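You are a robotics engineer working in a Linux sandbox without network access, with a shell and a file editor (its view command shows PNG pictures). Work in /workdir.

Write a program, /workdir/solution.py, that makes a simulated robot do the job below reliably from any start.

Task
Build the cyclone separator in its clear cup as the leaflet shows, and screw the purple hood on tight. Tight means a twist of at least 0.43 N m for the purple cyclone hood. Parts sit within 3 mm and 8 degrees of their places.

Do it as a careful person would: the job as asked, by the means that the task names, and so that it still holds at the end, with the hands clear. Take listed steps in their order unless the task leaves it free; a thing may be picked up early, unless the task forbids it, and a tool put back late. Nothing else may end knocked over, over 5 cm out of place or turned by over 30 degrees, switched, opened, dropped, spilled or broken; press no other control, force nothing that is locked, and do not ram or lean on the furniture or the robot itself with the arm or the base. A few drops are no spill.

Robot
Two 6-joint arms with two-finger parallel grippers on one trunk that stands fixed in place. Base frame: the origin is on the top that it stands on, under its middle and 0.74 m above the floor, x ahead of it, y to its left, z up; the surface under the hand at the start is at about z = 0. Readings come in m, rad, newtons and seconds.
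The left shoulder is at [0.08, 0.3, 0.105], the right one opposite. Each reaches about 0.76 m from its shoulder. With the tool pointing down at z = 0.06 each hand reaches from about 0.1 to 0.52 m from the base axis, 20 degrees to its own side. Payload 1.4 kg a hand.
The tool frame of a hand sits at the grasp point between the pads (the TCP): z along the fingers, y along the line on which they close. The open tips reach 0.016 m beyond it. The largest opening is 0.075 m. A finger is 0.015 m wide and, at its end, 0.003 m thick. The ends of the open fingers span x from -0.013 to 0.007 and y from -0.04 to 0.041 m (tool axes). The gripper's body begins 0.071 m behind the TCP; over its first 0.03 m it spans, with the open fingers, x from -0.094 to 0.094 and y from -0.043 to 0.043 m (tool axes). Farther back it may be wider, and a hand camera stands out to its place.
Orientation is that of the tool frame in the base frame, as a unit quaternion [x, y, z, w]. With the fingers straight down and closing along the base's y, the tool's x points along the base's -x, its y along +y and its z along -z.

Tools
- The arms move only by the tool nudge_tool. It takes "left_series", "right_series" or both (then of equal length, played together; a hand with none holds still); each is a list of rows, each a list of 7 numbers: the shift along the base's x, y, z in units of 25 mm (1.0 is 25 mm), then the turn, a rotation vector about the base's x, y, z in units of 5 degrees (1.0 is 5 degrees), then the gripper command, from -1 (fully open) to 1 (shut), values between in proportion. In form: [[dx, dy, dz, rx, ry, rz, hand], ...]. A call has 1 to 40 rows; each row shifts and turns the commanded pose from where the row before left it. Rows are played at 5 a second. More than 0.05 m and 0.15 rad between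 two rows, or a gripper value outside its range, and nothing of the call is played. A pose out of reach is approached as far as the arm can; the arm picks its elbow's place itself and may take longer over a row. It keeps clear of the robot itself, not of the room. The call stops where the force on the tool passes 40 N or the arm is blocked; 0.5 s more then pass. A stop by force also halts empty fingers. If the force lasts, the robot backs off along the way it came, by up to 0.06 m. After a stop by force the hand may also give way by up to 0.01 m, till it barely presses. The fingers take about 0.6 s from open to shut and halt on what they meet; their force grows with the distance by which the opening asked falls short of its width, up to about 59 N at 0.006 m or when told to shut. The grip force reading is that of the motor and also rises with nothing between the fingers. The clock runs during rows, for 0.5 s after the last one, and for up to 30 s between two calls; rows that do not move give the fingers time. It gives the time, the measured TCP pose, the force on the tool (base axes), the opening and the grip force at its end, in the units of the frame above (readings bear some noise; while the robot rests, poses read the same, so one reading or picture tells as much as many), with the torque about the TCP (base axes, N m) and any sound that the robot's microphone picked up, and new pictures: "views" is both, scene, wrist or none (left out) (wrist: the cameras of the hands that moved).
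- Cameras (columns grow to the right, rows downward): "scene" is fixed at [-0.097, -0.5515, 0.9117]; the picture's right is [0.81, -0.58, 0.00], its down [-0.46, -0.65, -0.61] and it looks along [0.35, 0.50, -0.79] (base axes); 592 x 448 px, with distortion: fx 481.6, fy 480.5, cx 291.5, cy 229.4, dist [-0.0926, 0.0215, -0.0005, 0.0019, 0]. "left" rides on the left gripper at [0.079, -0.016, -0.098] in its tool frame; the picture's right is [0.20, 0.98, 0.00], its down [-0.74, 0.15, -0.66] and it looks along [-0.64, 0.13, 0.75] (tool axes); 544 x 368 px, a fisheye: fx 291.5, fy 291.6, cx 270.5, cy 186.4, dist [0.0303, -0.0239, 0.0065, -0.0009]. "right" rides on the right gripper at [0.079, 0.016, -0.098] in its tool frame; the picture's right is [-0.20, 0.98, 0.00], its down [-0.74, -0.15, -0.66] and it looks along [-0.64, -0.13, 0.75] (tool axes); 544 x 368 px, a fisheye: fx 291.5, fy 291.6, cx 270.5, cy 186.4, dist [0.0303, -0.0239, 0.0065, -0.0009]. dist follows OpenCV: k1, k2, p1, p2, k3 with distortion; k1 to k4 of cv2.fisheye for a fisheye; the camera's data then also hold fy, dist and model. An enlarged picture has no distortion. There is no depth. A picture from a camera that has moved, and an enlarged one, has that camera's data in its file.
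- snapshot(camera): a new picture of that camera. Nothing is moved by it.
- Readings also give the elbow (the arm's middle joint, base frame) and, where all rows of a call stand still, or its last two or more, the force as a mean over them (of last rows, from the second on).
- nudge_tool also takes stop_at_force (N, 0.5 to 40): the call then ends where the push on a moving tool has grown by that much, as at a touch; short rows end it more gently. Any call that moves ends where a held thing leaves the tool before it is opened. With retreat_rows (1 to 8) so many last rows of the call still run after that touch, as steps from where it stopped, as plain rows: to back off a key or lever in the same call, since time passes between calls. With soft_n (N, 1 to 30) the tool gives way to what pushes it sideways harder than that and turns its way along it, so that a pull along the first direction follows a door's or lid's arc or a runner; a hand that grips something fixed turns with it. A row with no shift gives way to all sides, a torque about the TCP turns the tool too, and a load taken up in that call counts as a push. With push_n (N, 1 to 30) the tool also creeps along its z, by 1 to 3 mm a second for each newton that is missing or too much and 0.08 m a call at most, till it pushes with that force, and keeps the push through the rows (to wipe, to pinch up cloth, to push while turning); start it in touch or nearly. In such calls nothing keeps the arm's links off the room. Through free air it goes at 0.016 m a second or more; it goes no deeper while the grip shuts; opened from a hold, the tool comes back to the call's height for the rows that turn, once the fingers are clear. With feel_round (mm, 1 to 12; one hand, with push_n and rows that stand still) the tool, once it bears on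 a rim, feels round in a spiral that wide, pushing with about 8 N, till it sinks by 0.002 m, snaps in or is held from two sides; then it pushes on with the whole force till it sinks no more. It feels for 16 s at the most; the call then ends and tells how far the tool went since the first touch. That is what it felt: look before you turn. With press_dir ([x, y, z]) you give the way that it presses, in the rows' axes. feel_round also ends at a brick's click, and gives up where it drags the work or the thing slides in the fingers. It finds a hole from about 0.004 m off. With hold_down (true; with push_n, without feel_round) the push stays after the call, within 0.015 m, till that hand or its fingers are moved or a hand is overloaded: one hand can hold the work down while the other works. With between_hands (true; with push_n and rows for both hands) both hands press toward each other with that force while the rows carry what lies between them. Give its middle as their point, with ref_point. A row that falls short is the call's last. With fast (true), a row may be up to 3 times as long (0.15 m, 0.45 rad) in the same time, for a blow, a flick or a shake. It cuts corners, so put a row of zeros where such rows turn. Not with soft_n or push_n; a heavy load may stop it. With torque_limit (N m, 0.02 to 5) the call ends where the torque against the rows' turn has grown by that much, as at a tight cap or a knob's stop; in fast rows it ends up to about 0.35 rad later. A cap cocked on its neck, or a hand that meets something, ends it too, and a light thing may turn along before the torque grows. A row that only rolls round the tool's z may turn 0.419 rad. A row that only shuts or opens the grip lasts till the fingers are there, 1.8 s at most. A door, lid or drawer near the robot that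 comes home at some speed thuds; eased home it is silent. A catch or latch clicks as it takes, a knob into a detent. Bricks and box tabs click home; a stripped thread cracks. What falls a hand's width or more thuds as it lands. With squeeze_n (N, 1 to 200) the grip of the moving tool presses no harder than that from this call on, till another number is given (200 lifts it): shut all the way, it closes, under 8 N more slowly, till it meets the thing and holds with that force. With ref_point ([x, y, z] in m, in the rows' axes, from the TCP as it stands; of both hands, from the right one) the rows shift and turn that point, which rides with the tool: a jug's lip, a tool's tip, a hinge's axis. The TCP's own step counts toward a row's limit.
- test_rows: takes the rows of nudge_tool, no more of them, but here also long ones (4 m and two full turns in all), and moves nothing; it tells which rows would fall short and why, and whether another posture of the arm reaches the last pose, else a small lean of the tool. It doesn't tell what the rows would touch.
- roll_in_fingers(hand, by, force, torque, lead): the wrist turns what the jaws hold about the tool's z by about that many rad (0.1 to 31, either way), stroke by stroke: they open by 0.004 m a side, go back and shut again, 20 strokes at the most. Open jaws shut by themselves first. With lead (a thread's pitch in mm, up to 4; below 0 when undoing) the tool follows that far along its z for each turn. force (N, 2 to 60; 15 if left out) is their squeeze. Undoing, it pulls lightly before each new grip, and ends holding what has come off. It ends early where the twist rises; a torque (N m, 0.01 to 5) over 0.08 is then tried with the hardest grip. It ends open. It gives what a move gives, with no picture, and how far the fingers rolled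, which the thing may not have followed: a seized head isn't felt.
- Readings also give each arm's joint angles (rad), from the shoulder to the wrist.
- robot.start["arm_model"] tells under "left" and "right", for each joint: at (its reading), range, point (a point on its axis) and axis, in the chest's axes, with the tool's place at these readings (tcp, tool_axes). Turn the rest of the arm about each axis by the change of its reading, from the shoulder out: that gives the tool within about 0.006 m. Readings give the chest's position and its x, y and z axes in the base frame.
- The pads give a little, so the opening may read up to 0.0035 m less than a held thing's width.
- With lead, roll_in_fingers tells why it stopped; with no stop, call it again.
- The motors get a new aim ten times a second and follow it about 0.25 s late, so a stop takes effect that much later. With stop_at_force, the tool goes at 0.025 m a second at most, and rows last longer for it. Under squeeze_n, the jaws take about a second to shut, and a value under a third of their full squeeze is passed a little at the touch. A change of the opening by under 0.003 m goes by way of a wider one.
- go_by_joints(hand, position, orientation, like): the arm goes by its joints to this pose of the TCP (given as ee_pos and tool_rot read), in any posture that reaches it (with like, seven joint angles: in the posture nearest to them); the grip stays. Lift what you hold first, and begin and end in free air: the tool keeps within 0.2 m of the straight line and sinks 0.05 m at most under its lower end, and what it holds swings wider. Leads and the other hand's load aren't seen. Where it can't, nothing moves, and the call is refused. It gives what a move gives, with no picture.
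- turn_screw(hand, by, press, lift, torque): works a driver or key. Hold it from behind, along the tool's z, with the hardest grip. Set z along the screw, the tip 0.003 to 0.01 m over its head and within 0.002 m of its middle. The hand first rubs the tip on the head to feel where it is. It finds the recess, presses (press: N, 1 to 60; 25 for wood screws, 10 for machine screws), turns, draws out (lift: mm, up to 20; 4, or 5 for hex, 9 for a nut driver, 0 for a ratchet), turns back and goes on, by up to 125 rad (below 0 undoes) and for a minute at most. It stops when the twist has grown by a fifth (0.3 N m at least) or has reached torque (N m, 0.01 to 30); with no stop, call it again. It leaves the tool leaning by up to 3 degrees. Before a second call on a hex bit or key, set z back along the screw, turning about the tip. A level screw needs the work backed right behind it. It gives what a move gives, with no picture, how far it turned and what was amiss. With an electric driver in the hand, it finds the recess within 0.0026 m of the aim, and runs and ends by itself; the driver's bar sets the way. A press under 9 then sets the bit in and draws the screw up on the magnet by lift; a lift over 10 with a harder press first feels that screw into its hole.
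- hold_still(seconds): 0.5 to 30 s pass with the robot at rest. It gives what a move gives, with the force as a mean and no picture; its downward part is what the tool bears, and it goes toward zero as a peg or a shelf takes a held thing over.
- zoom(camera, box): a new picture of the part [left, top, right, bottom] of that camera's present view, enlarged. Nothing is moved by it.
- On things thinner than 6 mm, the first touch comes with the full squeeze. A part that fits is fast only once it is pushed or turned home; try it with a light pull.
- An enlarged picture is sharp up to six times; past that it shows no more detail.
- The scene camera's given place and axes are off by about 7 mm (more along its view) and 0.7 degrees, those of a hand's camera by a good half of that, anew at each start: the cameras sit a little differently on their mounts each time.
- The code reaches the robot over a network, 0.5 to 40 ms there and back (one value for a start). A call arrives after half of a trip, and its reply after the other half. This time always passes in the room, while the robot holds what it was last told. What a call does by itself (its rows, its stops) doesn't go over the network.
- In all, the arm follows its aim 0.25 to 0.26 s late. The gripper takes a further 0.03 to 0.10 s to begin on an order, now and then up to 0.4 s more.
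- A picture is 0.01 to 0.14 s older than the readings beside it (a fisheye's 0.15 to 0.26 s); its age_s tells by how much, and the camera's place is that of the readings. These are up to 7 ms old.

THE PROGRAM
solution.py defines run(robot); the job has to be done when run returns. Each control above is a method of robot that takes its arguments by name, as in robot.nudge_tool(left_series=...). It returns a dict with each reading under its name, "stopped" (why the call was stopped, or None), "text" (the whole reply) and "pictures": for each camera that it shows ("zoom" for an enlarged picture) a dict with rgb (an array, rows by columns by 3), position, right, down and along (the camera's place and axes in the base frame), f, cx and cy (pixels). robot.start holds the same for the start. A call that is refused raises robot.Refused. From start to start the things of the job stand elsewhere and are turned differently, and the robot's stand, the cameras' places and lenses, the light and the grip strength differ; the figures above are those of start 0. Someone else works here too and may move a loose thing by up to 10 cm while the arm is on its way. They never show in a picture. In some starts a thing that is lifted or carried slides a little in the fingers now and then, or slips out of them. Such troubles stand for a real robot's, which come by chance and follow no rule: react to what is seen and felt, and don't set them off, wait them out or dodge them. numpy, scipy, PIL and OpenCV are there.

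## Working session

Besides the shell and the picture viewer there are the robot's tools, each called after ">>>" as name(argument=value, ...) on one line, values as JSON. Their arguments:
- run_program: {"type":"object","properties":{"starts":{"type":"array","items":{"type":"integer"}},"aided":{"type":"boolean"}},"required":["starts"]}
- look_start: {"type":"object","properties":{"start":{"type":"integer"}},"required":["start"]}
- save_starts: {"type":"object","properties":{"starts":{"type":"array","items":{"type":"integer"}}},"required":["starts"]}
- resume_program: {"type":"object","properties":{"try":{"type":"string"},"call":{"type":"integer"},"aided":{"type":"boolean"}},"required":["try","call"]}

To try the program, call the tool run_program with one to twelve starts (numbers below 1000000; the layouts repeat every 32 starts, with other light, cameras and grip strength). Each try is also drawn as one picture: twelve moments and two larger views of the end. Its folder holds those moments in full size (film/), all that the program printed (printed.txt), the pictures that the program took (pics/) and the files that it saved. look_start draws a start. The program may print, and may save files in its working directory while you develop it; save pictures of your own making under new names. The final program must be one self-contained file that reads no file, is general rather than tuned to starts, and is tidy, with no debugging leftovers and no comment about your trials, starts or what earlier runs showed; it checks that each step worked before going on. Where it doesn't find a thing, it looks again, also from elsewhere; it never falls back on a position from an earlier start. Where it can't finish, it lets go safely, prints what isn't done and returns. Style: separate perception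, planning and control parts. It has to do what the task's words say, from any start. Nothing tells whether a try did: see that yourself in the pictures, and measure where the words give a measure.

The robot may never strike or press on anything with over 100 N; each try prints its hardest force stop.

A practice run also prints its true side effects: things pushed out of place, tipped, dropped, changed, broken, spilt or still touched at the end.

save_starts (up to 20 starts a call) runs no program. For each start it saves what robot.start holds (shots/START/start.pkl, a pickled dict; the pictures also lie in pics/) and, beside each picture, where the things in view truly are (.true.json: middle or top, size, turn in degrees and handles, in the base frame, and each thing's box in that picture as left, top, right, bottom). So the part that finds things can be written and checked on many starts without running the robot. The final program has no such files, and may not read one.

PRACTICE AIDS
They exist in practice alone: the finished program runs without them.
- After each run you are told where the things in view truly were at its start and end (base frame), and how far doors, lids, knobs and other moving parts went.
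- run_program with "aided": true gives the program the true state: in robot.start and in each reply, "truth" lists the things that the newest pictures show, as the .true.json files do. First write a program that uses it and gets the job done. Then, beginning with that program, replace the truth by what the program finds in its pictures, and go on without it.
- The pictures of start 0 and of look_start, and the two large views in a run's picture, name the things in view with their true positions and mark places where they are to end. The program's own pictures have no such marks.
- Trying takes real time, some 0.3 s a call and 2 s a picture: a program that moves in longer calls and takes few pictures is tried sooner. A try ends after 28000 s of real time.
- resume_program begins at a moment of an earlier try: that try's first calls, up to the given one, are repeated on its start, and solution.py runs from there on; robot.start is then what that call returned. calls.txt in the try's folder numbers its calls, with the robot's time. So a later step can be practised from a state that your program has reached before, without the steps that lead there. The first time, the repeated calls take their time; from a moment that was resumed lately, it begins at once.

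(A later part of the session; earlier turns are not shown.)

```bash
cd /workdir; cat src/c2_finding.py
```

```text
# =============================================================================
# Perception: finding and measuring things
# =============================================================================

SURE = 0.55     # the edge support from which a fit is believed
SCENE_CAMERA_DOUBT = doubts(15, 15, 15, 0.8, 0.8, 0.8)
HAND_CAMERA_DOUBT = doubts(30, 30, 30, 6, 6, 6)


def table_points(centre, half_x, half_y, step):
    x, y = grid(centre[0] + span(half_x, step), centre[1] + span(half_y, step))
    return np.c_[x, y, np.zeros(len(x))]


def colour_share(views, thing, others):
    """How much of its colour the views show on the thing, and how much of it they show."""
    points = apply(thing.pose, thing.kind.dabs)
    like, shown = 0.0, 0.0
    for view in views:
        seen = view.unhidden(points, others)
        like += (view.likeness(thing.kind.colour, points)[0] * seen).mean(dtype=float)
        shown += seen.mean()
    return like / (shown + 0.2), shown


def colour_peaks(views, visible, kind, places, points):
    """The places round which the points have the kind's colour, best first.

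    For each view, visible tells which of the places it is to be asked about.
    """
    like, shown = np.zeros((2, len(places)))
    for view, near in zip(views, visible):
        values, seen = view.likeness(kind.colour, places[near, None] + points)
        like[near] += values.mean(1, dtype=float)
        shown[near] += seen.mean(1)
    share = like / (shown + 0.2)
    while len(share) and share.max() > 0.2:
        best = places[share.argmax()]
        yield best
        share[norm(places - best, axis=1) < max(0.35 * kind.shape.size, 0.018)] = 0


def peaks_on_table(views, kind, region, taken, lying):
    """Where in the region (centre, half sizes) a thing of the kind may stand or lie."""
    radius = kind.shape.radius
    places = table_points(*region, np.clip(kind.shape.size / 7, 0.005, 0.02))
    for thing in taken:
        places = places[thing.distance(places + (0, 0, 0.008)) > 0.6 * radius]
    visible = [view.lens.inside(view.project(places), -40) for view in views]
    return colour_peaks(views, visible, kind, places,
                        dabs((radius / MM / 2, radius / MM)) if lying else kind.dabs)


def perches(kind, centre, others):
    """Places near the centre where the middle of a fallen part may have come to rest."""
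    step = np.clip(kind.shape.size / 5, 0.007, 0.012)
    places = np.vstack([table_points(centre, 0.14, 0.14, step) + (0, 0, z)
                        for z in np.arange(0.01, 0.2, step)])
    away = np.min([places[:, 2], *(thing.distance(places) for thing in others)], 0)
    return places[(away > -0.004) & (away < 0.9 * kind.shape.size)]


def peaks_on_perches(views, kind, places, others):
    """The places that have a colour which none of the known things accounts for."""
    radius, middle = kind.shape.radius, kind.shape.middle
    alike, visible = [thing for thing in others if thing.kind is kind], []
    for view in views:
        rays = places - place(view.pose)
        beyond = places + 0.15 * rays / norm(rays, axis=1, keepdims=True)
        visible.append(view.unhidden(places + middle / 2, others) & view.unhidden(beyond, alike))
    points = 0.6 * radius * SIX_WAYS if kind.lying else kind.dabs - middle
    return colour_peaks(views, visible, kind, places, points)


def resting_poses(kind, spot, lying):
    """The ways that a thing may rest on the table at the spot."""
    if lying:
        slope, foot = kind.lying
        middle = kind.shape.middle[2]
        return (shift(*spot) @ rz(np.arange(0, 360, 15) * DEG)
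                @ shift(-middle * np.sin(slope * DEG), 0, foot * MM) @ ry(slope * DEG))
    yaws = span(np.pi / 2 if kind is STAND else 30 * DEG, 15 * DEG) if kind.period else [0]
    return shift(*spot) @ rz(yaws)


def tumbled_poses(kind, middle):
    """The ways that a fallen part may be turned; flat ones are taken to keep their top up."""
    step, steepest = (15 * DEG, np.pi) if kind.lying else (9 * DEG, 45 * DEG)
    spins = span(22.5 * DEG, 20 * DEG) if kind.period else [0]
    turns = [rz(yaw) @ ry(slope) @ rz(spin - yaw)
             for slope in np.arange(0, steepest + DEG, step) for spin in spins
             for yaw in np.arange(0, 2 * np.pi, step / (np.sin(slope) + 1e-3))]
    return shift(*middle) @ np.array(turns) @ shift(*-kind.shape.middle)


def best_views(views, thing, others, count=3):
    """The views that show most of the thing, and largest."""
    points = apply(thing.pose, thing.kind.dabs)
    worth = [view.unhidden(points, others).mean() ** 2 * min(view.scale(thing.middle), 1500)
             for view in views]
    return [views[i] for i in np.argsort(worth)[::-1][:count] if worth[i] > 0.3 * max(worth)]


def credibility(view, kind, fit, others):
    """From 0 to 1, how well both the edges and the colour bear a fit out."""
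    share = colour_share([view], Thing(kind, fit.pose), others)[0]
    return fit.support * min(1, 0.4 + share) * fit.count / (fit.count + 6)


def fit_on_table(views, kind, spot, others, lying):
    """The resting pose near the spot that matches best, and how well (0 to 1)."""
    options = [[Thing(kind, pose)] for pose in resting_poses(kind, spot, lying)]
    reach = np.clip(kind.shape.size / MM * 0.3, 16 if lying else 12, 45)
    shifts = span(reach, max(2, reach / 10))
    turns = span(5, 2.5 if kind.shape.size > 0.08 else 5) if kind.period else (0,)
    best = (0.0, None)
    for view in best_views(views, options[0][0], others):
        fit = align([view], options, others, doubts(30, 30, 1, 0.3, 0.3, 15),
                    trial_twists(shifts, shifts, about_z=turns), tries=3)
        score = credibility(view, kind, fit, others)
        best = max(best, (score, fit.pose), key=lambda pair: pair[0])
        if not 0.3 < score < SURE + 0.1:
            break
    return best


def collide(a, b):
    """Whether two things overlap too much for both to be there."""
    return (a.distance(b.middle[None])[0] < 0.004 * (a.kind is b.kind) - 0.002
            or b.distance(a.middle[None])[0] < -0.002
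            or min(a.distance(b.hull).min(), b.distance(a.hull).min()) < -0.009)


def find(views, kind, count, region, others, least):
    """Up to so many things of the kind on the table, none of them where the others are."""
    found, doubtful = [], []

    def accept(thing):
        if len(found) < count and not any(collide(thing, other) for other in others + found):
            found.append(thing)

    for lying in (False, True) if kind.lying else (False,):
        peaks = peaks_on_table(views, kind, region, others + found, lying)
        for spot in itertools.islice(peaks, 2 * count + (3 if lying else 10)):
            if len(found) == count:
                return found
            score, pose = fit_on_table(views, kind, spot, others + found, lying)
            if score > SURE + 0.1:
                accept(Thing(kind, pose))
            elif score > least:
                doubtful.append((score, Thing(kind, pose)))
    for _, thing in sorted(doubtful, key=lambda pair: -pair[0]):
        accept(thing)
    return found


def find_fallen(view, kind, middle, others):
    """The part near that place in a close view, however it is turned; None if there is none."""
    options = [[Thing(kind, pose)] for pose in tumbled_poses(kind, middle)]
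    shifts = span(16, 2)
    trials = trial_twists(shifts, shifts, span(15, 15), axes=view.pose)
    fit = align([view], options, others, doubts(15, 15, 15, 15, 15, 15), trials, tries=1, kept=10)
    thing = Thing(kind, fit.pose)
    free = not any(collide(thing, other) for other in others) and thing.hull[:, 2].min() > -0.008
    return thing if free and credibility(view, kind, fit, others) > SURE else None


def has_left(views, thing, others):
    """Whether the views show the thing's place, and the thing is not there."""
    share, shown = colour_share(views, thing, others)
    return shown > 0.6 and share < 0.2


def measure_loose(view, thing, others):
    """Where a loose part appears in a close view; a long one may be the other way round."""
    level = tilt(thing.pose) < 45 * DEG
    turns = span(9, 3) if thing.kind.period or not level else (0,)
    shifts = span(14, 1)
    poses = [thing.pose]
    if thing.kind.lying:
        poses.append(thing.pose @ twist((0, 0, 0, 0, np.pi, 0), thing.kind.shape.middle))
    fits = [align([view], [[thing.at(pose)]], others, doubts(15, 15, 3.5, 0.8, 0.8, 10),
                  trial_twists(shifts, shifts, span(6, 3), about_z=turns), tries=4)
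            for pose in poses]
    return max(fits, key=lambda fit: fit.support + 0.02 * (fit is fits[0])
               + 0.03 * (tilt(fit.pose) < 45 * DEG))


def likelier(near, far):
    """The fit near the expected pose, unless the far one is clearly better."""
    return far if far.support > near.support + 0.04 else near


def measure_held(view, thing, others, tool):
    """Where a part in the fingers appears; it may have slid and swung between the pads."""
    options = [[thing.at(twist(np.r_[0, 0, 0, tool[:3, 1] * swing], place(tool)) @ thing.pose)]
               for swing in span(16, 8) * DEG]
    trials = trial_twists(span(8, 1), span(3, 1), span(9, 1.5), about_y=span(3, 3), axes=tool)
    near = align([view], [[thing]], others, doubts(3, 2, 3, 2, 3, 2, axes=tool), trials,
                 place(tool))
    if near.support > SURE + 0.1:
        return near
    return likelier(near, align([view], options, others, doubts(8, 4, 8, 4, 6, 4, axes=tool),
                                trials, place(tool), tries=4))


def measure_seated(view, thing, others):
    """Where a part that has been let go appears; it may sit high or askew."""
    near = trial_twists(span(3, 1), span(3, 1), span(1.5, 1.5))
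    far = trial_twists(span(5, 1), span(5, 1), (-1.5, 0, 1.5, 3, 5, 7), span(4, 4), span(4, 4))
    return likelier(align([view], [[thing]], others, doubts(2, 2, 2, 2, 2, 3), near),
                    align([view], [[thing]], others, doubts(4, 4, 4, 3, 3, 4), far, tries=3))


def measure_assembly(view, fixed, others):
    """How far from its believed place the assembly appears in a hand camera's view."""
    shifts = span(6, 0.75)
    fit = align([view], [fixed], others, doubts(2, 2, 2, 0.35, 0.35, 0.35),
                trial_twists(shifts, shifts, span(3, 1.5), axes=view.pose), place(view.pose))
    return fit if fit.support > SURE - 0.1 and fit.count > 25 else Fit(fixed[0].pose, np.eye(4))


def measure_camera(view, jig, reach, doubt):
    """The true pose of a camera whose aim is within reach (degrees) of what is thought."""
    turns = span(reach, max(reach / 20, 0.05))
    trials = trial_twists(z=span(2 * reach, 2 * reach), about_x=turns, about_y=turns,
                          about_z=span(0.6 * reach, 0.2 * reach), axes=view.pose)
    fit = align([view], [[jig]], [], doubt, trials, place(view.pose), 3)
    return inv(fit.motion) @ view.pose, fit


def measure_tcp(views, mount):
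    """Where the grasp point lies in a hand camera's frame, from views of the open fingers."""
    views = [View(view.picture, mount, []) for view in views]
    shifts = span(10, 1)
    fit = align(views, [[Thing(OPEN_FINGERS, np.eye(4))]], [], doubts(5, 5, 5, 0.5, 0.5, 0.5),
                trial_twists(shifts, shifts, span(10, 2)), place(mount))
    return place(inv(mount) @ fit.motion) if fit.support > SURE else None


# =============================================================================
# Perception: calibrating an arm
# =============================================================================

ERROR_SPREAD = np.r_[np.array([0.8, 0.8, 0.8, 3.5, 2, 3]) * DEG, np.array([22, 22, 12]) * MM,
                     np.array([0.5, 0.5, 0.1]) * DEG, [4 * MM] * 3, [0.4 * DEG] * 3]
JOINT_NOISE = np.array([0.14, 0.06, 0.06, 0.1, 0.1, 0.15]) * DEG


def camera_slopes(model, joints):
    """How the camera's pose changes with each of the model's errors."""
    camera = model.camera(joints)
    return np.stack([gap(model.changed(step).camera(joints), camera) / 1e-5
                     for step in 1e-5 * np.eye(18)], -1)


def sighting_noise(slopes):
    loose = slopes[..., :6] * JOINT_NOISE
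    return loose @ loose.swapaxes(-1, -2) + doubts(0.5, 0.5, 0.5, 0.1, 0.1, 0.1)


class Calibration:
    """Fits an arm's errors to the poses at which its camera was seen to be."""

    def __init__(self, model):
        self.model = model
        self.covariance = np.diag(ERROR_SPREAD ** 2)
        self.sightings = []
        self.tcp = None

    @property
    def done(self):
        return len(self.sightings) >= 3

    def add(self, joints, camera, information):
        self.sightings.append((joints, camera, inv(information + inv(HAND_CAMERA_DOUBT))))
        self.solve()

    def solve(self):
        joints, cameras, covariances = map(np.array, zip(*self.sightings))
        for _ in range(5):
            slopes = camera_slopes(self.model, joints)
            misses = gap(cameras, self.model.camera(joints))
            trust = inv(covariances + sighting_noise(slopes))
            oddness = np.einsum("ni,nij,nj->n", misses, trust, misses)
            trust /= np.maximum(1, oddness / max(20, 3 * np.median(oddness)))[:, None, None] ** 2
            information = (np.einsum("nia,nij,njb->ab", slopes, trust, slopes)
                           + np.diag(ERROR_SPREAD ** -2))
            pull = (np.einsum("nia,nij,nj->a", slopes, trust, misses)
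                    - self.model.errors / ERROR_SPREAD ** 2)
            if self.tcp is not None:
                now = place(inv(self.model.mount))
                slope = np.array([place(inv(self.model.changed(step).mount)) - now
                                  for step in 1e-5 * np.eye(18)]) / 1e-5
                information += slope @ slope.T / (0.5 * MM) ** 2
                pull += slope @ (self.tcp - now) / (0.5 * MM) ** 2
            self.covariance = inv(information)
            self.model = self.model.changed(self.covariance @ pull)

    def doubt(self, joints):
        """The expected error of the camera's aim, in degrees."""
        slopes = camera_slopes(self.model, joints)
        spread = np.diag(slopes @ self.covariance @ slopes.T)
        return np.sqrt(spread[:3].sum() / 0.3 ** 2 + spread[3:].sum()) / DEG

    def gain(self, joints):
        """How much a sighting from each posture would tell."""
        slopes = camera_slopes(self.model, joints)
        expected = slopes @ self.covariance @ slopes.swapaxes(-1, -2)
        return np.linalg.slogdet(np.eye(6) + expected @ inv(sighting_noise(slopes)))[1]
```

```bash
cd /workdir; cat src/d_planning.py
```

```text
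# =============================================================================
# Planning: clearance and paths
# =============================================================================

ROOMY = 0.05        # clearances above this are all the same
TIGHT = 0.003       # the least clearance that is allowed
BERTH = 0.025       # the clearance wanted on the way
ROW_TIME = 0.2


@dataclass
class Load:
    """A part in the fingers, with its pose in the tool frame."""
    thing: Thing
    pose: np.ndarray


@dataclass
class Space:
    """All that one arm has to keep clear of."""
    model: ArmModel
    things: list
    other_arm: np.ndarray       # balls that fill it
    floor: float = 0.0          # the hand stays above this height
    setbacks: list = ()         # tool poses at which moves have failed

    def among(self, things):
        return replace(self, things=[*self.things, *things])

    def aversion(self, tools):
        """A cost for tool poses that are like those of the setbacks."""
        alike = np.zeros(tools.shape[:-2])
        for failed in self.setbacks:
            alike += np.exp(-((gap(tools, failed) / np.repeat([0.04, 25 * DEG], 3)) ** 2).sum(-1))
        return 1.5 * alike ** 2

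    def clearance(self, joints, opening, load=None, target=None):
        """The least distance to anything, for each set of joint angles.

        With a target the hand is at work on it: the fingers may touch it, and
        may come closer to the table and the assembly, which are known best.
        """
        upper, *_, tool = self.model.links(joints)
        fingers = moved_balls(tool, finger_balls(opening))
        links, hand = np.split(arm_balls(self.model, joints), [sum(map(len, LINK_BALLS))], 1)
        if load:
            hull = load.thing.kind.shape.hull
            carried = moved_balls(tool @ load.pose, np.c_[hull, np.zeros(len(hull))])
            hand = np.concatenate([hand, carried], 1)
        leeway = 3 if target else 1
        tips = (fingers[..., 2] - fingers[..., 3]).min(1) - self.floor
        found = [np.where(tips > 0.0015, ROOMY, tips) if target else tips,
                 (hand[..., 2] - hand[..., 3]).min(1) - self.floor]
        for thing in self.things:
            if load and thing is load.thing:
                continue
            found.append(self.to_thing(thing, hand))
            if thing.kind is not ARM_FOOT:
                found.append(self.to_thing(thing, links))
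            if thing is not target:
                found.append(self.to_thing(thing, fingers) * (leeway if thing.fixed else 1))
        found.append(self.to_balls(hand, moved_balls(upper, LINK_BALLS[0])))
        found.append(self.to_balls(np.concatenate([links, hand, fingers[:, ::6]], 1)[:, ::2],
                                   self.other_arm[None]) - 0.02)
        return np.minimum(np.min(found, 0), ROOMY)

    @staticmethod
    def to_thing(thing, balls):
        reach = thing.kind.shape.size + ROOMY + balls[..., 3]
        near = ((balls[..., :3] - thing.middle) ** 2).sum(-1) < reach ** 2
        distance = np.full(near.shape, np.inf)
        if near.any():
            distance[near] = thing.distance(balls[near][:, :3]) - balls[near][:, 3]
        return distance.min(1)

    @staticmethod
    def to_balls(balls, others):
        a, b = balls[..., :3], others[..., :3]
        square = ((a * a).sum(-1)[:, :, None] + (b * b).sum(-1)[:, None]
                  - 2 * a @ b.swapaxes(1, 2))
        return (np.sqrt(np.abs(square)) - balls[..., 3:] - others[:, None, :, 3]).min((1, 2))


def efforts(model, joints):
    """How long each leg between joint angles is, turns counted as metres too."""
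    tools = model.tool(joints)
    steps = gap(tools[1:], tools[:-1])
    return np.max([norm(steps[:, :3], axis=1), 0.33 * norm(steps[:, 3:], axis=1),
                   0.25 * np.abs(np.diff(joints, axis=0)).max(1)], 0)


def timed(model, corners, speed):
    """Joint angles row by row along the corners, starting and ending gently."""
    dense = np.vstack([np.linspace(a, b, 6)[:-1] for a, b in zip(corners, corners[1:])]
                      + [corners[-1]])
    along = np.r_[0, np.cumsum(efforts(model, dense) + 1e-9)]
    count = int(np.ceil(along[-1] / (speed * ROW_TIME)))
    ticks = np.linspace(0, along[-1], 4 * count + 1)
    even = np.c_[tuple(np.interp(ticks, along, column) for column in dense.T)]
    padded = np.pad(even, ((4, 4), (0, 0)), "edge")
    return np.lib.stride_tricks.sliding_window_view(padded, 5, axis=0).mean(-1)[::4]


def raised(model, joints, random, count=150):
    """Joint angles that lift the hand from here, by various amounts and ways."""
    tool = model.tool(joints)
    out = (place(tool) - model.foot) * (1, 1, 0)
    radius = norm(out)
    rise, pull, lean = random.random((3, count, 1))
    steps = np.c_[rise * (0, 0, 0.22) + pull ** 2 * (0.3 - radius) * out / radius,
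                  lean ** 2 * np.cross(out / radius, (0, 0, 1)) * 35 * DEG]
    options = model.solve(twist(steps, place(tool)) @ tool)
    return np.vstack([joints, options[joint_room(options) > 0.04]])


def routes(space, start, end, opening, load=None, berth=BERTH):
    """Collision-free ways between two postures, as lists of corners, best first."""
    random = np.random.default_rng(0)
    first, second = (raised(space.model, joints, random) for joints in (start, end))
    picks = [(0, 0)] + [(random.integers(len(first)) * (random.random() > 0.2),
                         random.integers(len(second)) * (random.random() > 0.2))
                        for _ in range(120)]
    ways = [np.array([start, first[i], second[j], end]) for i, j in dict.fromkeys(picks)]
    lengths = [efforts(space.model, way).sum() for way in ways]
    at_ends = space.clearance(np.array([start, end]), opening, load)
    least = min(TIGHT * berth / BERTH, at_ends.min() - 0.001)
    found = []
    for index in np.argsort(lengths):
        if len(found) > 2 and lengths[index] > sorted(cost for cost, _ in found)[1]:
            break
        clear = space.clearance(timed(space.model, ways[index], 0.06), opening, load)
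        if clear.min() > least:
            crowding = np.maximum(1 - clear / berth, 0) ** 2
            found.append((lengths[index] + 0.4 * crowding.sum(), index))
    return [ways[index] for _, index in sorted(found)[:4]]


def parkings(side):
    """High postures that are turned away from the other arm."""
    outward, radius = np.array([(45, 80, 115, 115), (0.25, 0.25, 0.25, 0.38)])
    return backward(side, shift(*BASE * (1, side, 0)) @ rz(side * outward * DEG)
                    @ shift(radius, 0, 0.28) @ pointing(0, 42 * DEG))


def lookouts(space, count=2500):
    """Assorted postures in which the hand is well clear of everything."""
    low, high = (-110, 0.1, 0.14, -75, -10, -25), (110, 0.5, 0.32, 75, 55, 25)
    azimuth, radius, height, yaw, pitch, roll = np.random.default_rng(0).uniform(
        low, high, (count, 6)).T
    joints = space.model.solve(shift(*space.model.foot) @ rz(azimuth * DEG)
                               @ shift(radius, 0, height)
                               @ pointing(yaw * DEG, pitch * DEG, roll * DEG))
    joints = joints[joint_room(joints) > 0.07]
    return joints[space.clearance(joints, FULL_OPENING) > BERTH]


# =============================================================================
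# Planning: which hand grips a part how
# =============================================================================

PITCHES = np.arange(-30, 61, 5) * DEG
ALL_PITCHES = np.arange(-180, 180, 5) * DEG
SPINS = np.arange(24) * 15 * DEG
SKEWS = span(45, 15) * DEG
BACK_OFF = shift(z=-0.045)
LOOK_ABOVE = 0.007
LIFT = 0.025
LEAST_ROOM = 0.01
DETOUR_COST = 12.0
HIGHEST_COST = 45.0
STROKE_STEP = 5 * DEG


@dataclass
class Spot:
    """Where a part is to be put, and the heights above it that matter on the way."""
    pose: np.ndarray
    entry: float = 0.005
    clear: float = LIFT
    final: bool = False
    period: float = 0.0
    neighbours: tuple = ()      # things that may come to stand round it

    def above(self, height):
        return shift(z=height) @ self.pose


@dataclass
class Move:
    """One pick and place; the grip is the tool's pose in the part's frame."""
    cost: float
    hand: str
    thing: Thing
    grip: np.ndarray
    spot: Spot

    @property
    def tool(self):
        return self.thing.pose @ self.grip


def openings(kind):
    """The fingers' opening before they grip a part, and when they let it go."""
    width = kind.width * MM
    return min(width + 0.024, FULL_OPENING), width + 0.011


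def grips(kind):
    """Tool poses in the part's frame: a row for each way to hold it, a column for each spin."""
    pitch, side = grid(ALL_PITCHES if kind.lying else PITCHES, (-1, 1) if kind.aside else (0,))
    height = (kind.tips + 5 * np.cos(pitch) + 6.5 * np.abs(np.sin(pitch))) * MM
    ways = shift(0, side * kind.aside * MM, height) @ pointing(0, pitch) @ shift(*-PAD)
    return rz(SPINS) @ ways[:, None]


def posture_cost(space, tools, opening, load=None, target=None):
    """What speaks against each tool pose: tight room, joint limits, a long reach."""
    joints = space.model.solve(tools)
    room = joint_room(joints)
    valid = room > LEAST_ROOM
    cost = np.full(room.shape, np.inf)
    if valid.any():
        clear = space.clearance(joints[valid], opening, load, target)
        reach = norm((place(tools[valid]) - space.model.foot)[:, :2], axis=1)
        cost[valid] = np.where(clear > 0, (0.02 / np.clip(clear, 1e-4, 0.02)) ** 2 - 1, np.inf)
        cost[valid] += (np.maximum(0.15 / room[valid], 1) ** 2 - 1 + ((reach - 0.3) / 0.25) ** 2
                        + (joints[valid][:, 5] / (90 * DEG)) ** 2)
    return cost


def worst_cost(space, stages, opening, target):
    """The highest cost over the stages; the fingers should close along a level line."""
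    slant = np.abs(stages[0][..., 2, 1])
    cost = np.where(slant < np.sin(31 * DEG), (slant / 0.2) ** 2, np.inf)
    for tools in stages:
        cost[joint_room(space.model.solve(tools)) < LEAST_ROOM] = np.inf
    for tools in stages:
        viable = np.isfinite(cost)
        cost[viable] = np.maximum(cost[viable],
                                  posture_cost(space, tools[viable], opening, target=target))
    return cost


def lift_height(space, thing, pose):
    """How far a part has to go straight up from the pose to be free of all else."""
    hull = thing.at(pose).hull
    near = [other for other in space.things if other is not thing
            and norm(other.middle - place(pose)) < other.kind.shape.size + 0.15]
    for height in np.arange(LIFT, 0.1, 0.01):
        if all(other.distance(hull + (0, 0, height)).min() > TIGHT for other in near):
            break
    return height


def pick_cost(space, thing, pose, grip):
    tools = pose @ grip
    lifted = shift(z=lift_height(space, thing, pose)) @ tools
    cost = worst_cost(space, [tools, tools @ BACK_OFF, lifted], openings(thing.kind)[0], thing)
    pitch = np.arctan2(-grip[..., 2, 0], -grip[..., 2, 2])
    return cost + np.minimum(((pitch - 22 * DEG) / (20 * DEG)) ** 2, 6)


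def over_spot(model, kind, spot, grip):
    """The tool with the part over the assembly, leaning it as little as the reach allows."""
    out = (place(spot.pose) - model.foot) * (1, 1, 0)
    axis = np.cross(out / norm(out), (0, 0, 1))
    tools = None
    for lean in np.array([18, 12, 6, 0]) * DEG:
        part = spot.above(spot.clear + kind.shape.radius * np.sin(lean))
        option = twist(np.r_[0, 0, 0, axis * lean], place(part)) @ part @ grip
        fits = joint_room(model.solve(option)) > 0.06
        tools = option if tools is None else np.where(fits[..., None, None], option, tools)
    return tools


def place_cost(space, thing, spot, grip):
    tools = spot.pose @ grip
    stages = [tools, tools @ BACK_OFF, spot.above(spot.entry + LOOK_ABOVE) @ grip,
              over_spot(space.model, thing.kind, spot, grip)]
    return worst_cost(space.among(spot.neighbours), stages, openings(thing.kind)[1], thing)


def spin_to(target, pose, period):
    """The turn about the target's axis that it allows and that is nearest to the pose."""
    spin = heading(inv(target) @ pose)
    return round(spin / period) * period if period else spin


def tool_for(arm, target, period):
    """The tool pose that brings the arm's load to the target with the least turning."""
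    return target @ rz(spin_to(target, arm.held.pose, period)) @ inv(arm.load.pose)


def pairings(period):
    """Which spins at the pick (rows) go with which at the place (columns)."""
    if not period:
        return np.zeros((len(SPINS), len(SPINS)))
    return np.where(np.abs(wrap(SPINS[:, None] - SPINS, period)) < DEG, 0, np.inf)


def least_sum(picking, placing):
    """The cost of the best move, from the costs of each way of holding at both its ends."""
    cost = (picking + placing).min(-1)
    return np.where(cost < HIGHEST_COST, cost, np.inf)


class MovePlanner:
    """Finds the best way of bringing parts to spots, in the world as it stands."""

    def __init__(self, spaces):
        self.spaces = spaces
        self.known = {}

    def table(self, cost_of, thing, where):
        """The costs of picking at a pose, or of placing at a spot, by hand, way and spin."""
        grip, picks = grips(thing.kind), cost_of is pick_cost
        pose = where if picks else where.pose
        key = (pose.tobytes(), thing if picks else len(where.neighbours))
            self.known[key] = [cost_of(space, thing, where, grip) for space in self.spaces.values()]
        return np.add(self.known[key],
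                      [space.aversion(pose @ grip) for space in self.spaces.values()])

    def picking(self, things, poses):
        return np.array([self.table(pick_cost, thing, pose).min(2).ravel()
                         for thing, pose in zip(things, poses)])

    def placing(self, thing, spots):
        return np.array([self.table(place_cost, thing, spot).min(2).ravel() for spot in spots])

    def pose_to_grip(self, thing):
        """A lying part that is hard to get at is gripped askew, and turns as the fingers close."""
        if tilt(thing.pose) < 45 * DEG:
            return thing.pose
        pivot = place(thing.pose @ shift(z=thing.kind.tips * MM))
        poses = twist(np.outer(SKEWS, (0, 0, 0, 0, 0, 1)), pivot) @ thing.pose
        return poses[(self.picking(itertools.repeat(thing), poses).min(1)
                      + 20 * np.abs(SKEWS)).argmin()]

    def direct(self, thing, pose, spot):
        """The best single move from the pose to the spot."""
        cost = (self.table(pick_cost, thing, pose)[..., None] + pairings(spot.period)
                + self.table(place_cost, thing, spot)[:, :, None])
        hand, way, spin, _ = np.unravel_index(cost.argmin(), cost.shape)
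        return Move(cost.min() if cost.min() < HIGHEST_COST else np.inf, list(self.spaces)[hand],
                    thing, inv(thing.pose) @ pose @ grips(thing.kind)[way, spin], spot)

    def match(self, things, spots):
        """The part and spot to begin with: the pair that would lose most by waiting."""
        crowded = [replace(spot, neighbours=[Thing(things[0].kind, other.pose, fixed=True)
                                             for other in spots if other is not spot])
                   for spot in spots] if len(spots) > 1 else spots
        picking = self.picking(things, [thing.pose for thing in things])[:, None]
        now, later = (np.minimum(least_sum(picking, self.placing(things[0], ends)), HIGHEST_COST)
                      for ends in (spots, crowded))
        urgency = later - 1.5 * now
        i, j = max(zip(*linear_sum_assignment(now + 0.5 * later)), key=lambda pair: urgency[pair])
        return things[i], spots[j]

    def first_move(self, thing, spot, stopovers):
        """The first move on the best way to the spot, which may lead over two stopovers."""
        pose = self.pose_to_grip(thing)
        direct = self.direct(thing, pose, spot)
        if direct.cost < DETOUR_COST + 6 or not stopovers:
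            return direct
        picking = self.picking(itertools.repeat(thing), [other.pose for other in stopovers])
        placing = self.placing(thing, stopovers)
        onward = least_sum(picking, self.placing(thing, [spot])) + DETOUR_COST
        hops = least_sum(picking[:, None], placing) + DETOUR_COST
        onward = np.minimum(onward, (hops + onward).min(1))
        whole = least_sum(self.picking([thing], [pose]), placing) + onward
        if whole.min() < direct.cost:
            return self.direct(thing, pose, stopovers[whole.argmin()])
        return direct


def screwing_stroke(spaces, hood):
    """The hand and the grips, in clockwise order, of the best stroke on the hood."""
    yaws = -np.arange(72 + 20) * STROKE_STEP
    grip = rz(yaws) @ grips(HOOD)[:, :1]
    tools = shift(*place(hood.pose)) @ grip
    best = (np.inf, None, None)
    for hand, space in spaces.items():
        stages = [tools, shift(z=0.006) @ tools, tools @ BACK_OFF]
        cost = worst_cost(space, stages, openings(HOOD)[0], hood)
        cost += ((PITCHES[:, None] - 20 * DEG) / (20 * DEG)) ** 2 + space.aversion(tools)
        for count in (21, 17, 13, 9):
            worst = np.lib.stride_tricks.sliding_window_view(cost, count, axis=1).max(-1)
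            way, first = np.unravel_index(worst.argmin(), worst.shape)
            total = worst[way, first] + 100 / count
            if total < best[0]:
                best = (total, hand, grip[way, first:first + count])
    return best[1:]
```

```bash
cd /workdir; cat src/e_control.py src/g_job.py
```

```text
# =============================================================================
# Control: one arm
# =============================================================================

FRICTION_LAG = np.array([0.3, 0.75, 0.5, 0.45, 0.3, 0.3]) * DEG
BACKLASH = np.array([0.175, 0, 0, 0, 0, 0]) * DEG
TRAVEL, CARRY, APPROACH, INSERT = 0.2, 0.15, 0.06, 0.03     # metres a second
ROW_UNITS = np.repeat([25 * MM, 5 * DEG], 3)
MOST_ROWS = 40
EACH = np.arange(6)


class Link:
    """The robot and its latest readings."""

    def __init__(self, robot):
        self.robot, self.readings = robot, dict(robot.start)

    def call(self, control, **arguments):
        try:
            reply = getattr(self.robot, control)(**arguments)
        except self.robot.Refused as refusal:
            raise Trouble(f"{control} was refused: {refusal}") from None
        self.readings.update(reply)
        return reply


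class Arm:
    """Moves one arm through joint angles, making up for the lag of its soft joints."""

    def __init__(self, link, name):
        self.link, self.name, self.side = link, name, SIDE[name]
        self.aim = self.readout
        self.trend = np.zeros(6, int)                       # the way each joint last turned
        self.lags = np.outer((0, 1, -1), FRICTION_LAG)      # one row for each trend
        self.opening, self.load = FULL_OPENING, None
        self.goal, self.setbacks = None, []                 # tool poses: at work, and failed at
        self.home, self.parking = self.readout, parkings(self.side)[0]
        camera = reported_pose(link.readings["pictures"][name])
        tool = shift(*self.read("ee_pos"))
        tool[:3, :3] = Rotation.from_quat(self.read("tool_rot")).as_matrix()
        self.calibration = Calibration(ArmModel(self.side, inv(tool) @ camera))

    def read(self, what):
        return np.array(self.link.readings[f"{self.name}_{what}"])

    @property
    def readout(self):
        return np.delete(self.read("joint angles"), 2)

    @property
    def joints(self):
        return self.readout - self.trend * BACKLASH

    @property
    def model(self):
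        return self.calibration.model

    @property
    def tool(self):
        return self.model.tool(self.joints)

    @property
    def width(self):
        return float(self.read("gripper_width"))

    @property
    def held(self):
        """The part in the fingers, where it now is."""
        return self.load.thing.at(self.tool @ self.load.pose)

    def series(self, aims):
        poses = forward(self.side, np.vstack([self.aim, aims]))
        fingers = np.full(len(aims), 1 - 2 * self.opening / FULL_OPENING)
        rows = np.c_[gap(poses[1:], poses[:-1]) / ROW_UNITS, fingers]
        return {f"{self.name}_series": rows.tolist()}

    def accepts(self, corners):
        """Whether the robot itself would let the arm move through these joint angles."""
        aims = self.aims_along(corners, TRAVEL)[0]
        aims = aims[::-(len(aims) // MOST_ROWS + 1)][::-1]
        return "every row is in reach" in self.link.call("test_rows", **self.series(aims))["text"]

    def corners_through(self, tools):
        """Joint angles along the straight lines between the tool poses."""
        corners = self.model.solve(np.vstack([line(a, b)[1:] for a, b in zip(tools, tools[1:])]))
        if joint_room(corners).min() < -0.01:
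            raise OutOfReach(f"the {self.name} arm cannot reach that far")
        return corners

    def play(self, aims, **options):
        aims = np.vstack([self.aim, aims])
        parts = (efforts(self.model, aims) / 0.044).astype(int) + 1
        aims = np.vstack([np.linspace(a, b, n + 1)[1:] for a, b, n in zip(aims, aims[1:], parts)])
        for first in range(0, len(aims), MOST_ROWS):
            batch = aims[first:first + MOST_ROWS]
            stopped = self.link.call("nudge_tool", **self.series(batch), **options)["stopped"]
            self.aim = self.readout if stopped else batch[-1]
            if stopped:
                raise Trouble(f"the {self.name} arm was stopped: {stopped}")

    def reset_aim(self):
        """Makes the robot's commanded pose the present one, from which rows then count."""
        aim = self.readout
        tool = forward(self.side, aim)
        self.link.call("go_by_joints", hand=self.name, position=place(tool).tolist(),
                       orientation=Rotation.from_matrix(tool[:3, :3]).as_quat().tolist(),
                       like=self.read("joint angles").tolist())
        self.aim = aim

    def aims_along(self, corners, speed):
        """Aims that run ahead of each joint that has to turn; the last trend; which ones turn."""
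        reached, trend = self.joints, self.trend
        aim = self.readout + np.clip(self.aim - self.readout, self.lags[-1], self.lags[1])
        aims, driven = [], np.zeros(6, bool)
        for joints in timed(self.model, np.vstack([reached, corners]), speed)[1:]:
            ahead = joints - reached
            turns = (np.abs(ahead) > 0.1 * DEG) | (driven & (ahead * trend > 0))
            trend = np.where(turns, np.sign(ahead), trend).astype(int)
            reached, driven = np.where(turns, joints, reached), driven | turns
            aim = np.where(turns, joints + trend * BACKLASH + self.lags[trend, EACH], aim)
            aims.append(aim)
        return aims, trend, driven

    def follow(self, corners, speed, touching=False):
        """Moves through the joint angles; in free air it checks the result and learns the lags."""
        aims, self.trend, driven = self.aims_along(corners, speed)
        self.play(aims + aims[-1:] * (speed > INSERT))
        if touching:
            return
        if efforts(self.model, np.array([self.joints, corners[-1]]))[0] > 0.024:
            self.reset_aim()
            raise Trouble(f"the {self.name} arm fell short")
        surprise = np.clip(self.aim - self.readout - self.lags[self.trend, EACH], -DEG, DEG)
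        self.lags[self.trend, EACH] += 0.5 * driven * surprise
        self.lags[-self.trend, EACH] += 0.2 * driven * surprise

    def straight(self, tools, speed, touching=False):
        """Moves the tool in straight lines through the poses."""
        self.follow(self.corners_through([self.tool, *tools]), speed, touching)

    def settle(self, tool, point, tolerance):
        """Corrects the tool till a point on it is within the tolerance, seen from above."""
        for _ in range(3):
            if norm((apply(self.tool, point[None]) - apply(tool, point[None]))[0, :2]) < tolerance:
                break
            self.straight([tool], INSERT)

    def set_fingers(self, opening, **options):
        self.opening = opening
        self.play([self.aim] * 3, **options)

    def holds(self, kind):
        return self.opening == 0 and abs(self.width / MM - kind.width) < kind.slack

    def grip(self, thing):
        self.set_fingers(0.0, squeeze_n=thing.kind.squeeze)
        if not self.holds(thing.kind):
            raise Trouble(f"the fingers closed to {self.width / MM:.0f} mm")
        pose = inv(self.tool) @ thing.pose
        across = np.cross((0, 1, 0), pose[:3, 2])       # the pads turn its axis square to them
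        squaring = np.r_[0, 0, 0, across / norm(across) * np.arcsin(pose[1, 2])]
        self.load = Load(thing, twist(squaring, PAD) @ pose)

    def let_go(self, opening):
        """Stops pressing, then opens the fingers."""
        self.play([self.readout])
        self.load = None
        self.set_fingers(opening)


# =============================================================================
# Control: the hands' ways over the bench
# =============================================================================

TALLEST_PART = 0.11


class Mover:
    """Brings one hand at a time from posture to posture, while the other is parked."""

    def __init__(self, arms, bench):
        self.arms, self.bench, self.active = arms, bench, None

    def space(self, arm, high=False):
        """What the arm has to avoid; high also keeps it above parts that are not known."""
        other, = (other for other in self.arms.values() if other is not arm)
        return Space(arm.model, self.bench.obstacles, arm_balls(other.model, other.parking),
                     TALLEST_PART if high else 0.0, arm.setbacks)

    def spaces(self):
        return {name: self.space(arm) for name, arm in self.arms.items() if arm.calibration.done}

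    def rise(self):
        """Lifts both hands from where they start."""
        for arm in self.arms.values():
            up = shift(z=0.015) @ arm.tool
            leaning = shift(*place(up)[:2], 0.2) @ pointing(0, 25 * DEG)
            arm.follow(arm.model.solve(np.array([up, leaning])), CARRY, touching=True)
            arm.reset_aim()

    def travel(self, arm, end, opening=None, then=None):
        """Moves the arm to the joint angles, provided that it can then go on to a tool pose."""
        if joint_room(end) < 0:
            raise OutOfReach(f"the {arm.name} arm cannot reach that far")
        if self.active not in (None, arm):
            self.park(self.active)
        if opening is not None:
            arm.opening = opening
        width = max(arm.opening, arm.width)
        space = self.space(arm, high=bool(self.bench.missing()))
        if space.clearance(np.array([arm.joints, end]), width, arm.load).min() < TIGHT:
            space = self.space(arm)
        onward = [] if then is None else arm.corners_through([arm.model.tool(end), then])
        for way in routes(space, arm.joints, end, width, arm.load):
            if arm.accepts([*way[1:], *onward]):
                self.active = arm
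                arm.follow(way[1:], CARRY if arm.load else TRAVEL)
                return
        raise OutOfReach(f"no free way was found for the {arm.name} arm")

    def approach(self, arm, near, goal, opening=None):
        """Travels to a tool pose near the goal; if the arm cannot, it shuns that goal from now."""
        arm.goal = goal
        try:
            self.travel(arm, arm.model.solve(near), opening, then=goal)
        except OutOfReach:
            arm.setbacks += [goal, goal]
            return False
        return True

    def park(self, arm):
        if np.abs(arm.joints - arm.parking).max() > 3 * DEG:
            self.travel(arm, arm.parking)
        self.active = None

    def back_off(self, arm):
        """Draws the hand back along its fingers, or else upward, as far as it can."""
        tools = np.array([arm.tool @ BACK_OFF, shift(z=0.045) @ arm.tool, shift(z=0.02) @ arm.tool])
        for tool in tools[joint_room(arm.model.solve(tools)) > 0][:1]:
            arm.straight([tool], APPROACH)


# =============================================================================
# The job: building
# =============================================================================

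ATTEMPTS = 12           # at each step
REFUSALS = 32           # ways of getting at a part that are tried in one attempt
CREEP = 0.5 * MM        # how far the soft arm stretches while it presses
PRESS = 0.007           # how far the aim goes beyond a seat, to press the part home
STALLED = 0.0045        # a part that stays this much higher than its aim has caught on something
WIGGLE = np.vstack([circle(2 * MM, 5, -0.003), (0, 0, -0.003)])
NUDGES = np.array([(0, 0), (0, 0), (1.5, 0), (-1.5, 0), (0, 1.5), (0, -1.5)]) * MM
TIGHT_TWIST = 0.58      # N m over the twist of free running; 0.43 is asked for
THREAD_STIFFNESS = 0.028 / DEG
LEAST_TURN, MOST_TURN = 270 * DEG, 1000 * DEG


class Screwing:
    """Turns the hood on its thread, stroke by stroke, and keeps count."""

    def __init__(self, hood):
        self.hood, self.turned, self.moments = hood, 0.0, []

    @property
    def lacking(self):
        """How much twist is still to come; the readings include the joints' friction."""
        if not self.moments:
            return TIGHT_TWIST
        return TIGHT_TWIST + np.clip(np.median(self.moments[:12]), 0, 0.3) - self.moments[-1]

    def tools(self, grips):
        """Tool poses for grips on the hood, at the height that it has now come down to."""
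        return shift(z=-THREAD_LEAD * self.turned) @ shift(*place(self.hood.pose)) @ grips

    def tighten(self, arm, stroke):
        """Clockwise strokes till the twist says that the hood is tight."""
        while self.lacking > 0.03:
            if self.turned > MOST_TURN:
                raise Trouble("it does not get tight")
            arm.grip(self.hood)
            angle, end = 0.0, STROKE_STEP * (len(stroke) - 1)
            while self.lacking > 0.03 and angle < end - DEG:
                step = min(np.clip(self.lacking / THREAD_STIFFNESS, 3 * DEG, 20 * DEG), end - angle)
                way = self.tools(rz(-angle - step * np.r_[0.5, 1]) @ stroke[0])
                arm.straight(shift(z=-PRESS) @ way, TRAVEL, touching=True)
                if not arm.holds(HOOD):
                    raise Trouble("the fingers have slipped off")
                angle, self.turned = angle + step, self.turned + step
                self.moments.append(arm.read("moment")[2])
            arm.let_go(openings(HOOD)[0])
            if self.lacking > 0.03:
                arm.straight(self.tools(stroke[::-4]), TRAVEL)

    def undo(self, arm, stroke):
        """Strokes the other way, till the hood is off its thread."""
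        for _ in range(int(self.turned / (STROKE_STEP * (len(stroke) - 1)) + 1.5)):
            arm.straight(self.tools(stroke[::4]), TRAVEL)
            arm.grip(self.hood)
            self.turned = max(0, self.turned - STROKE_STEP * (len(stroke) - 1))
            arm.straight(self.tools(stroke[::-4]), CARRY, touching=True)
            arm.let_go(openings(HOOD)[0])


class Job:
    def __init__(self, robot):
        link = Link(robot)
        self.arms = {name: Arm(link, name) for name in SIDE}
        self.bench = Bench()
        self.mover = Mover(self.arms, self.bench)
        self.eyes = Eyes(link, self.arms, self.bench)
        self.scout = Scout(self.arms, self.bench, self.eyes, self.mover)
        self.screwing, self.tight = None, False

    def run(self):
        """Takes the leaflet's steps in their order; one that fails is tried again."""
        self.mover.rise()
        self.scout.survey()
        attempts = Counter()
        while not self.tight:
            to_do = self.bench.to_do
            kind = to_do[0] if to_do else HOOD
            attempts[len(to_do)] += 1
            if attempts[len(to_do)] == 1:
                for arm in self.arms.values():
                    arm.setbacks.clear()
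            if attempts[len(to_do)] > ATTEMPTS:
                raise Trouble(f"too many attempts with the {kind.name} have failed")
            try:
                self.build_in(kind) if to_do else self.screw_tight()
            except Trouble as trouble:
                print(f"The {kind.name}: {trouble}.")
                self.recover()

    def build_in(self, kind):
        """Makes one move with a part of this kind: into its seat, or to a stopover."""
        built = len(self.bench.assembly)
        self.scout.update(kind)
        if len(self.bench.assembly) > built:
            return
        arm, move = self.go_for(kind)
        try:
            self.pick(arm, move)
            self.put(arm, move.spot)
        except Trouble:
            arm.setbacks.append(arm.goal)
            raise

    def go_for(self, kind):
        """Chooses a move that the robot accepts, and brings the hand before the part."""
        things = self.bench.loose(kind)
        if not things:
            raise Trouble("it was not found")
        things = [thing for thing in things if self.bench.over_cup(thing)] or things
        planner = MovePlanner(self.mover.spaces())
        for _ in range(REFUSALS):
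            thing, seat = planner.match(things, self.bench.seats(kind))
            move = planner.first_move(thing, seat, self.bench.stopovers(thing, thing.pose))
            arm = self.arms[move.hand]
            if move.cost == np.inf:
                break
            if self.mover.approach(arm, move.tool @ BACK_OFF, move.tool, openings(kind)[0]):
                return arm, move
        raise Trouble("neither hand can get at it")

    def pick(self, arm, move):
        self.scout.confirm(arm, move.thing)
        way = [move.tool @ shift(z=-0.035), move.tool]
        if not arm.accepts(arm.corners_through([arm.tool, *way])):
            raise OutOfReach(f"the {arm.name} arm cannot reach it")
        arm.straight(way, APPROACH)
        arm.settle(move.tool, PAD, 1.8 * MM)
        arm.grip(move.thing)
        height = lift_height(self.mover.space(arm), move.thing, move.thing.pose)
        arm.straight([shift(z=height) @ arm.tool], APPROACH)
        self.scout.check_grip(arm)

    def carry(self, arm, spot):
        """Brings the held part over the spot, turned as suits the arm best."""
        thing, space = arm.load.thing, self.mover.space(arm)
        options = rz(np.arange(0, 2 * np.pi - DEG, spot.period or 3 * DEG)) @ inv(arm.load.pose)
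        costs = place_cost(space, thing, spot, options)
        for _ in range(REFUSALS // 4 if np.isfinite(costs.min()) else 0):
            grip = options[(costs + space.aversion(spot.pose @ options)).argmin()]
            over = over_spot(arm.model, thing.kind, spot, grip)
            if self.mover.approach(arm, over, spot.pose @ grip):
                return
        raise Trouble("it cannot be put there as it is held")

    def put(self, arm, spot):
        """Puts the held part at the spot, and looks whether it sits there."""
        thing = arm.load.thing
        self.carry(arm, spot)
        target = spot.pose
        for nudge in NUDGES:
            above = shift(z=spot.entry + LOOK_ABOVE) @ tool_for(arm, target, spot.period)
            arm.straight([above], APPROACH)
            self.scout.check_grip(arm)
            target, _ = self.scout.apparent(arm, spot, arm.held)
            if self.lower(arm, spot, shift(*nudge) @ target):
                break
        else:
            raise Trouble("it does not go in")
        thing.pose = spot.pose @ inv(target) @ arm.held.pose
        arm.let_go(openings(thing.kind)[1])
        self.mover.back_off(arm)
        self.bench.lose(thing)
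        found = self.scout.inspect(arm, thing, spot)
        if not found or found.fixed != spot.final:
            raise Trouble("it is not seen to sit right")
        self.bench.things.append(found)

    def lower(self, arm, spot, target):
        """Lowers the held part onto the target; whether it went all the way."""
        tool = tool_for(arm, target, spot.period)
        out = (place(tool) - arm.model.foot) * (1, 1, 0)
        tool = shift(*-CREEP * out / norm(out)) @ tool
        poised = shift(z=spot.entry + 0.003) @ tool
        arm.straight([poised], INSERT)
        arm.settle(poised, place(arm.load.pose), 1.2 * MM)
        first = max(spot.entry - 0.009, -PRESS)
        for height in np.linspace(first, -PRESS, int(np.ceil((first + PRESS) / 0.02)) + 1):
            for way in (shift(z=[height]), shift(*WIGGLE.T) @ shift(z=height)):
                arm.straight(way @ tool, INSERT, touching=True)
                if place(arm.held.pose)[2] - place(target)[2] < max(height, 0) + STALLED:
                    break
            else:
                return False
        arm.settle(shift(z=-0.002) @ tool, place(arm.load.pose), 1.0 * MM)
        return True

    def screw_tight(self):
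        """Screws the hood tight; if it jams on the way, frees it to be put on anew."""
        screwing = self.screwing = self.screwing or Screwing(self.bench.assembly[-1])
        hand, stroke = screwing_stroke(self.mover.spaces(), screwing.hood)
        if hand is None:
            raise Trouble("neither hand can turn it")
        arm, start = self.arms[hand], screwing.tools(stroke[0])
        if not self.mover.approach(arm, start @ BACK_OFF, start, openings(HOOD)[0]):
            raise Trouble(f"the {hand} arm cannot reach it")
        arm.straight([start], APPROACH)
        screwing.tighten(arm, stroke)
        if screwing.turned < LEAST_TURN:
            screwing.undo(arm, stroke)
            screwing.hood.fixed, self.screwing = False, None
            raise Trouble("it jams before it is down")
        self.tight = True
        self.mover.back_off(arm)

    def recover(self):
        """After a trouble: puts down what is still held, and draws the hand back."""
        arm = self.mover.active
        if not arm:
            return
        thing = arm.load and arm.load.thing
        if thing and not thing.fixed:
            for spot in [*self.bench.stopovers(thing, arm.held.pose), Spot(thing.pose)]:
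                with suppress(Trouble):
                    if arm.holds(thing.kind):
                        return self.put(arm, spot)
            if arm.load:
                thing.pose = arm.held.pose
                self.bench.lose(thing)
        with suppress(Trouble):
            arm.let_go(min(max(arm.opening, arm.width + 0.011), FULL_OPENING))
            self.mover.back_off(arm)


def run(robot):
    job = Job(robot)
    try:
        job.run()
    except Trouble as trouble:
        parts = [f"the {kind.name}" for kind in dict.fromkeys(job.bench.to_do)]
        print(f"Stopped: {trouble}. Not done: {', '.join([*parts, 'screwing the hood tight'])}.")
    try:
        if job.mover.active:
            job.mover.park(job.mover.active)
    except Trouble as trouble:
        print(f"The hand could not be parked: {trouble}.")
```

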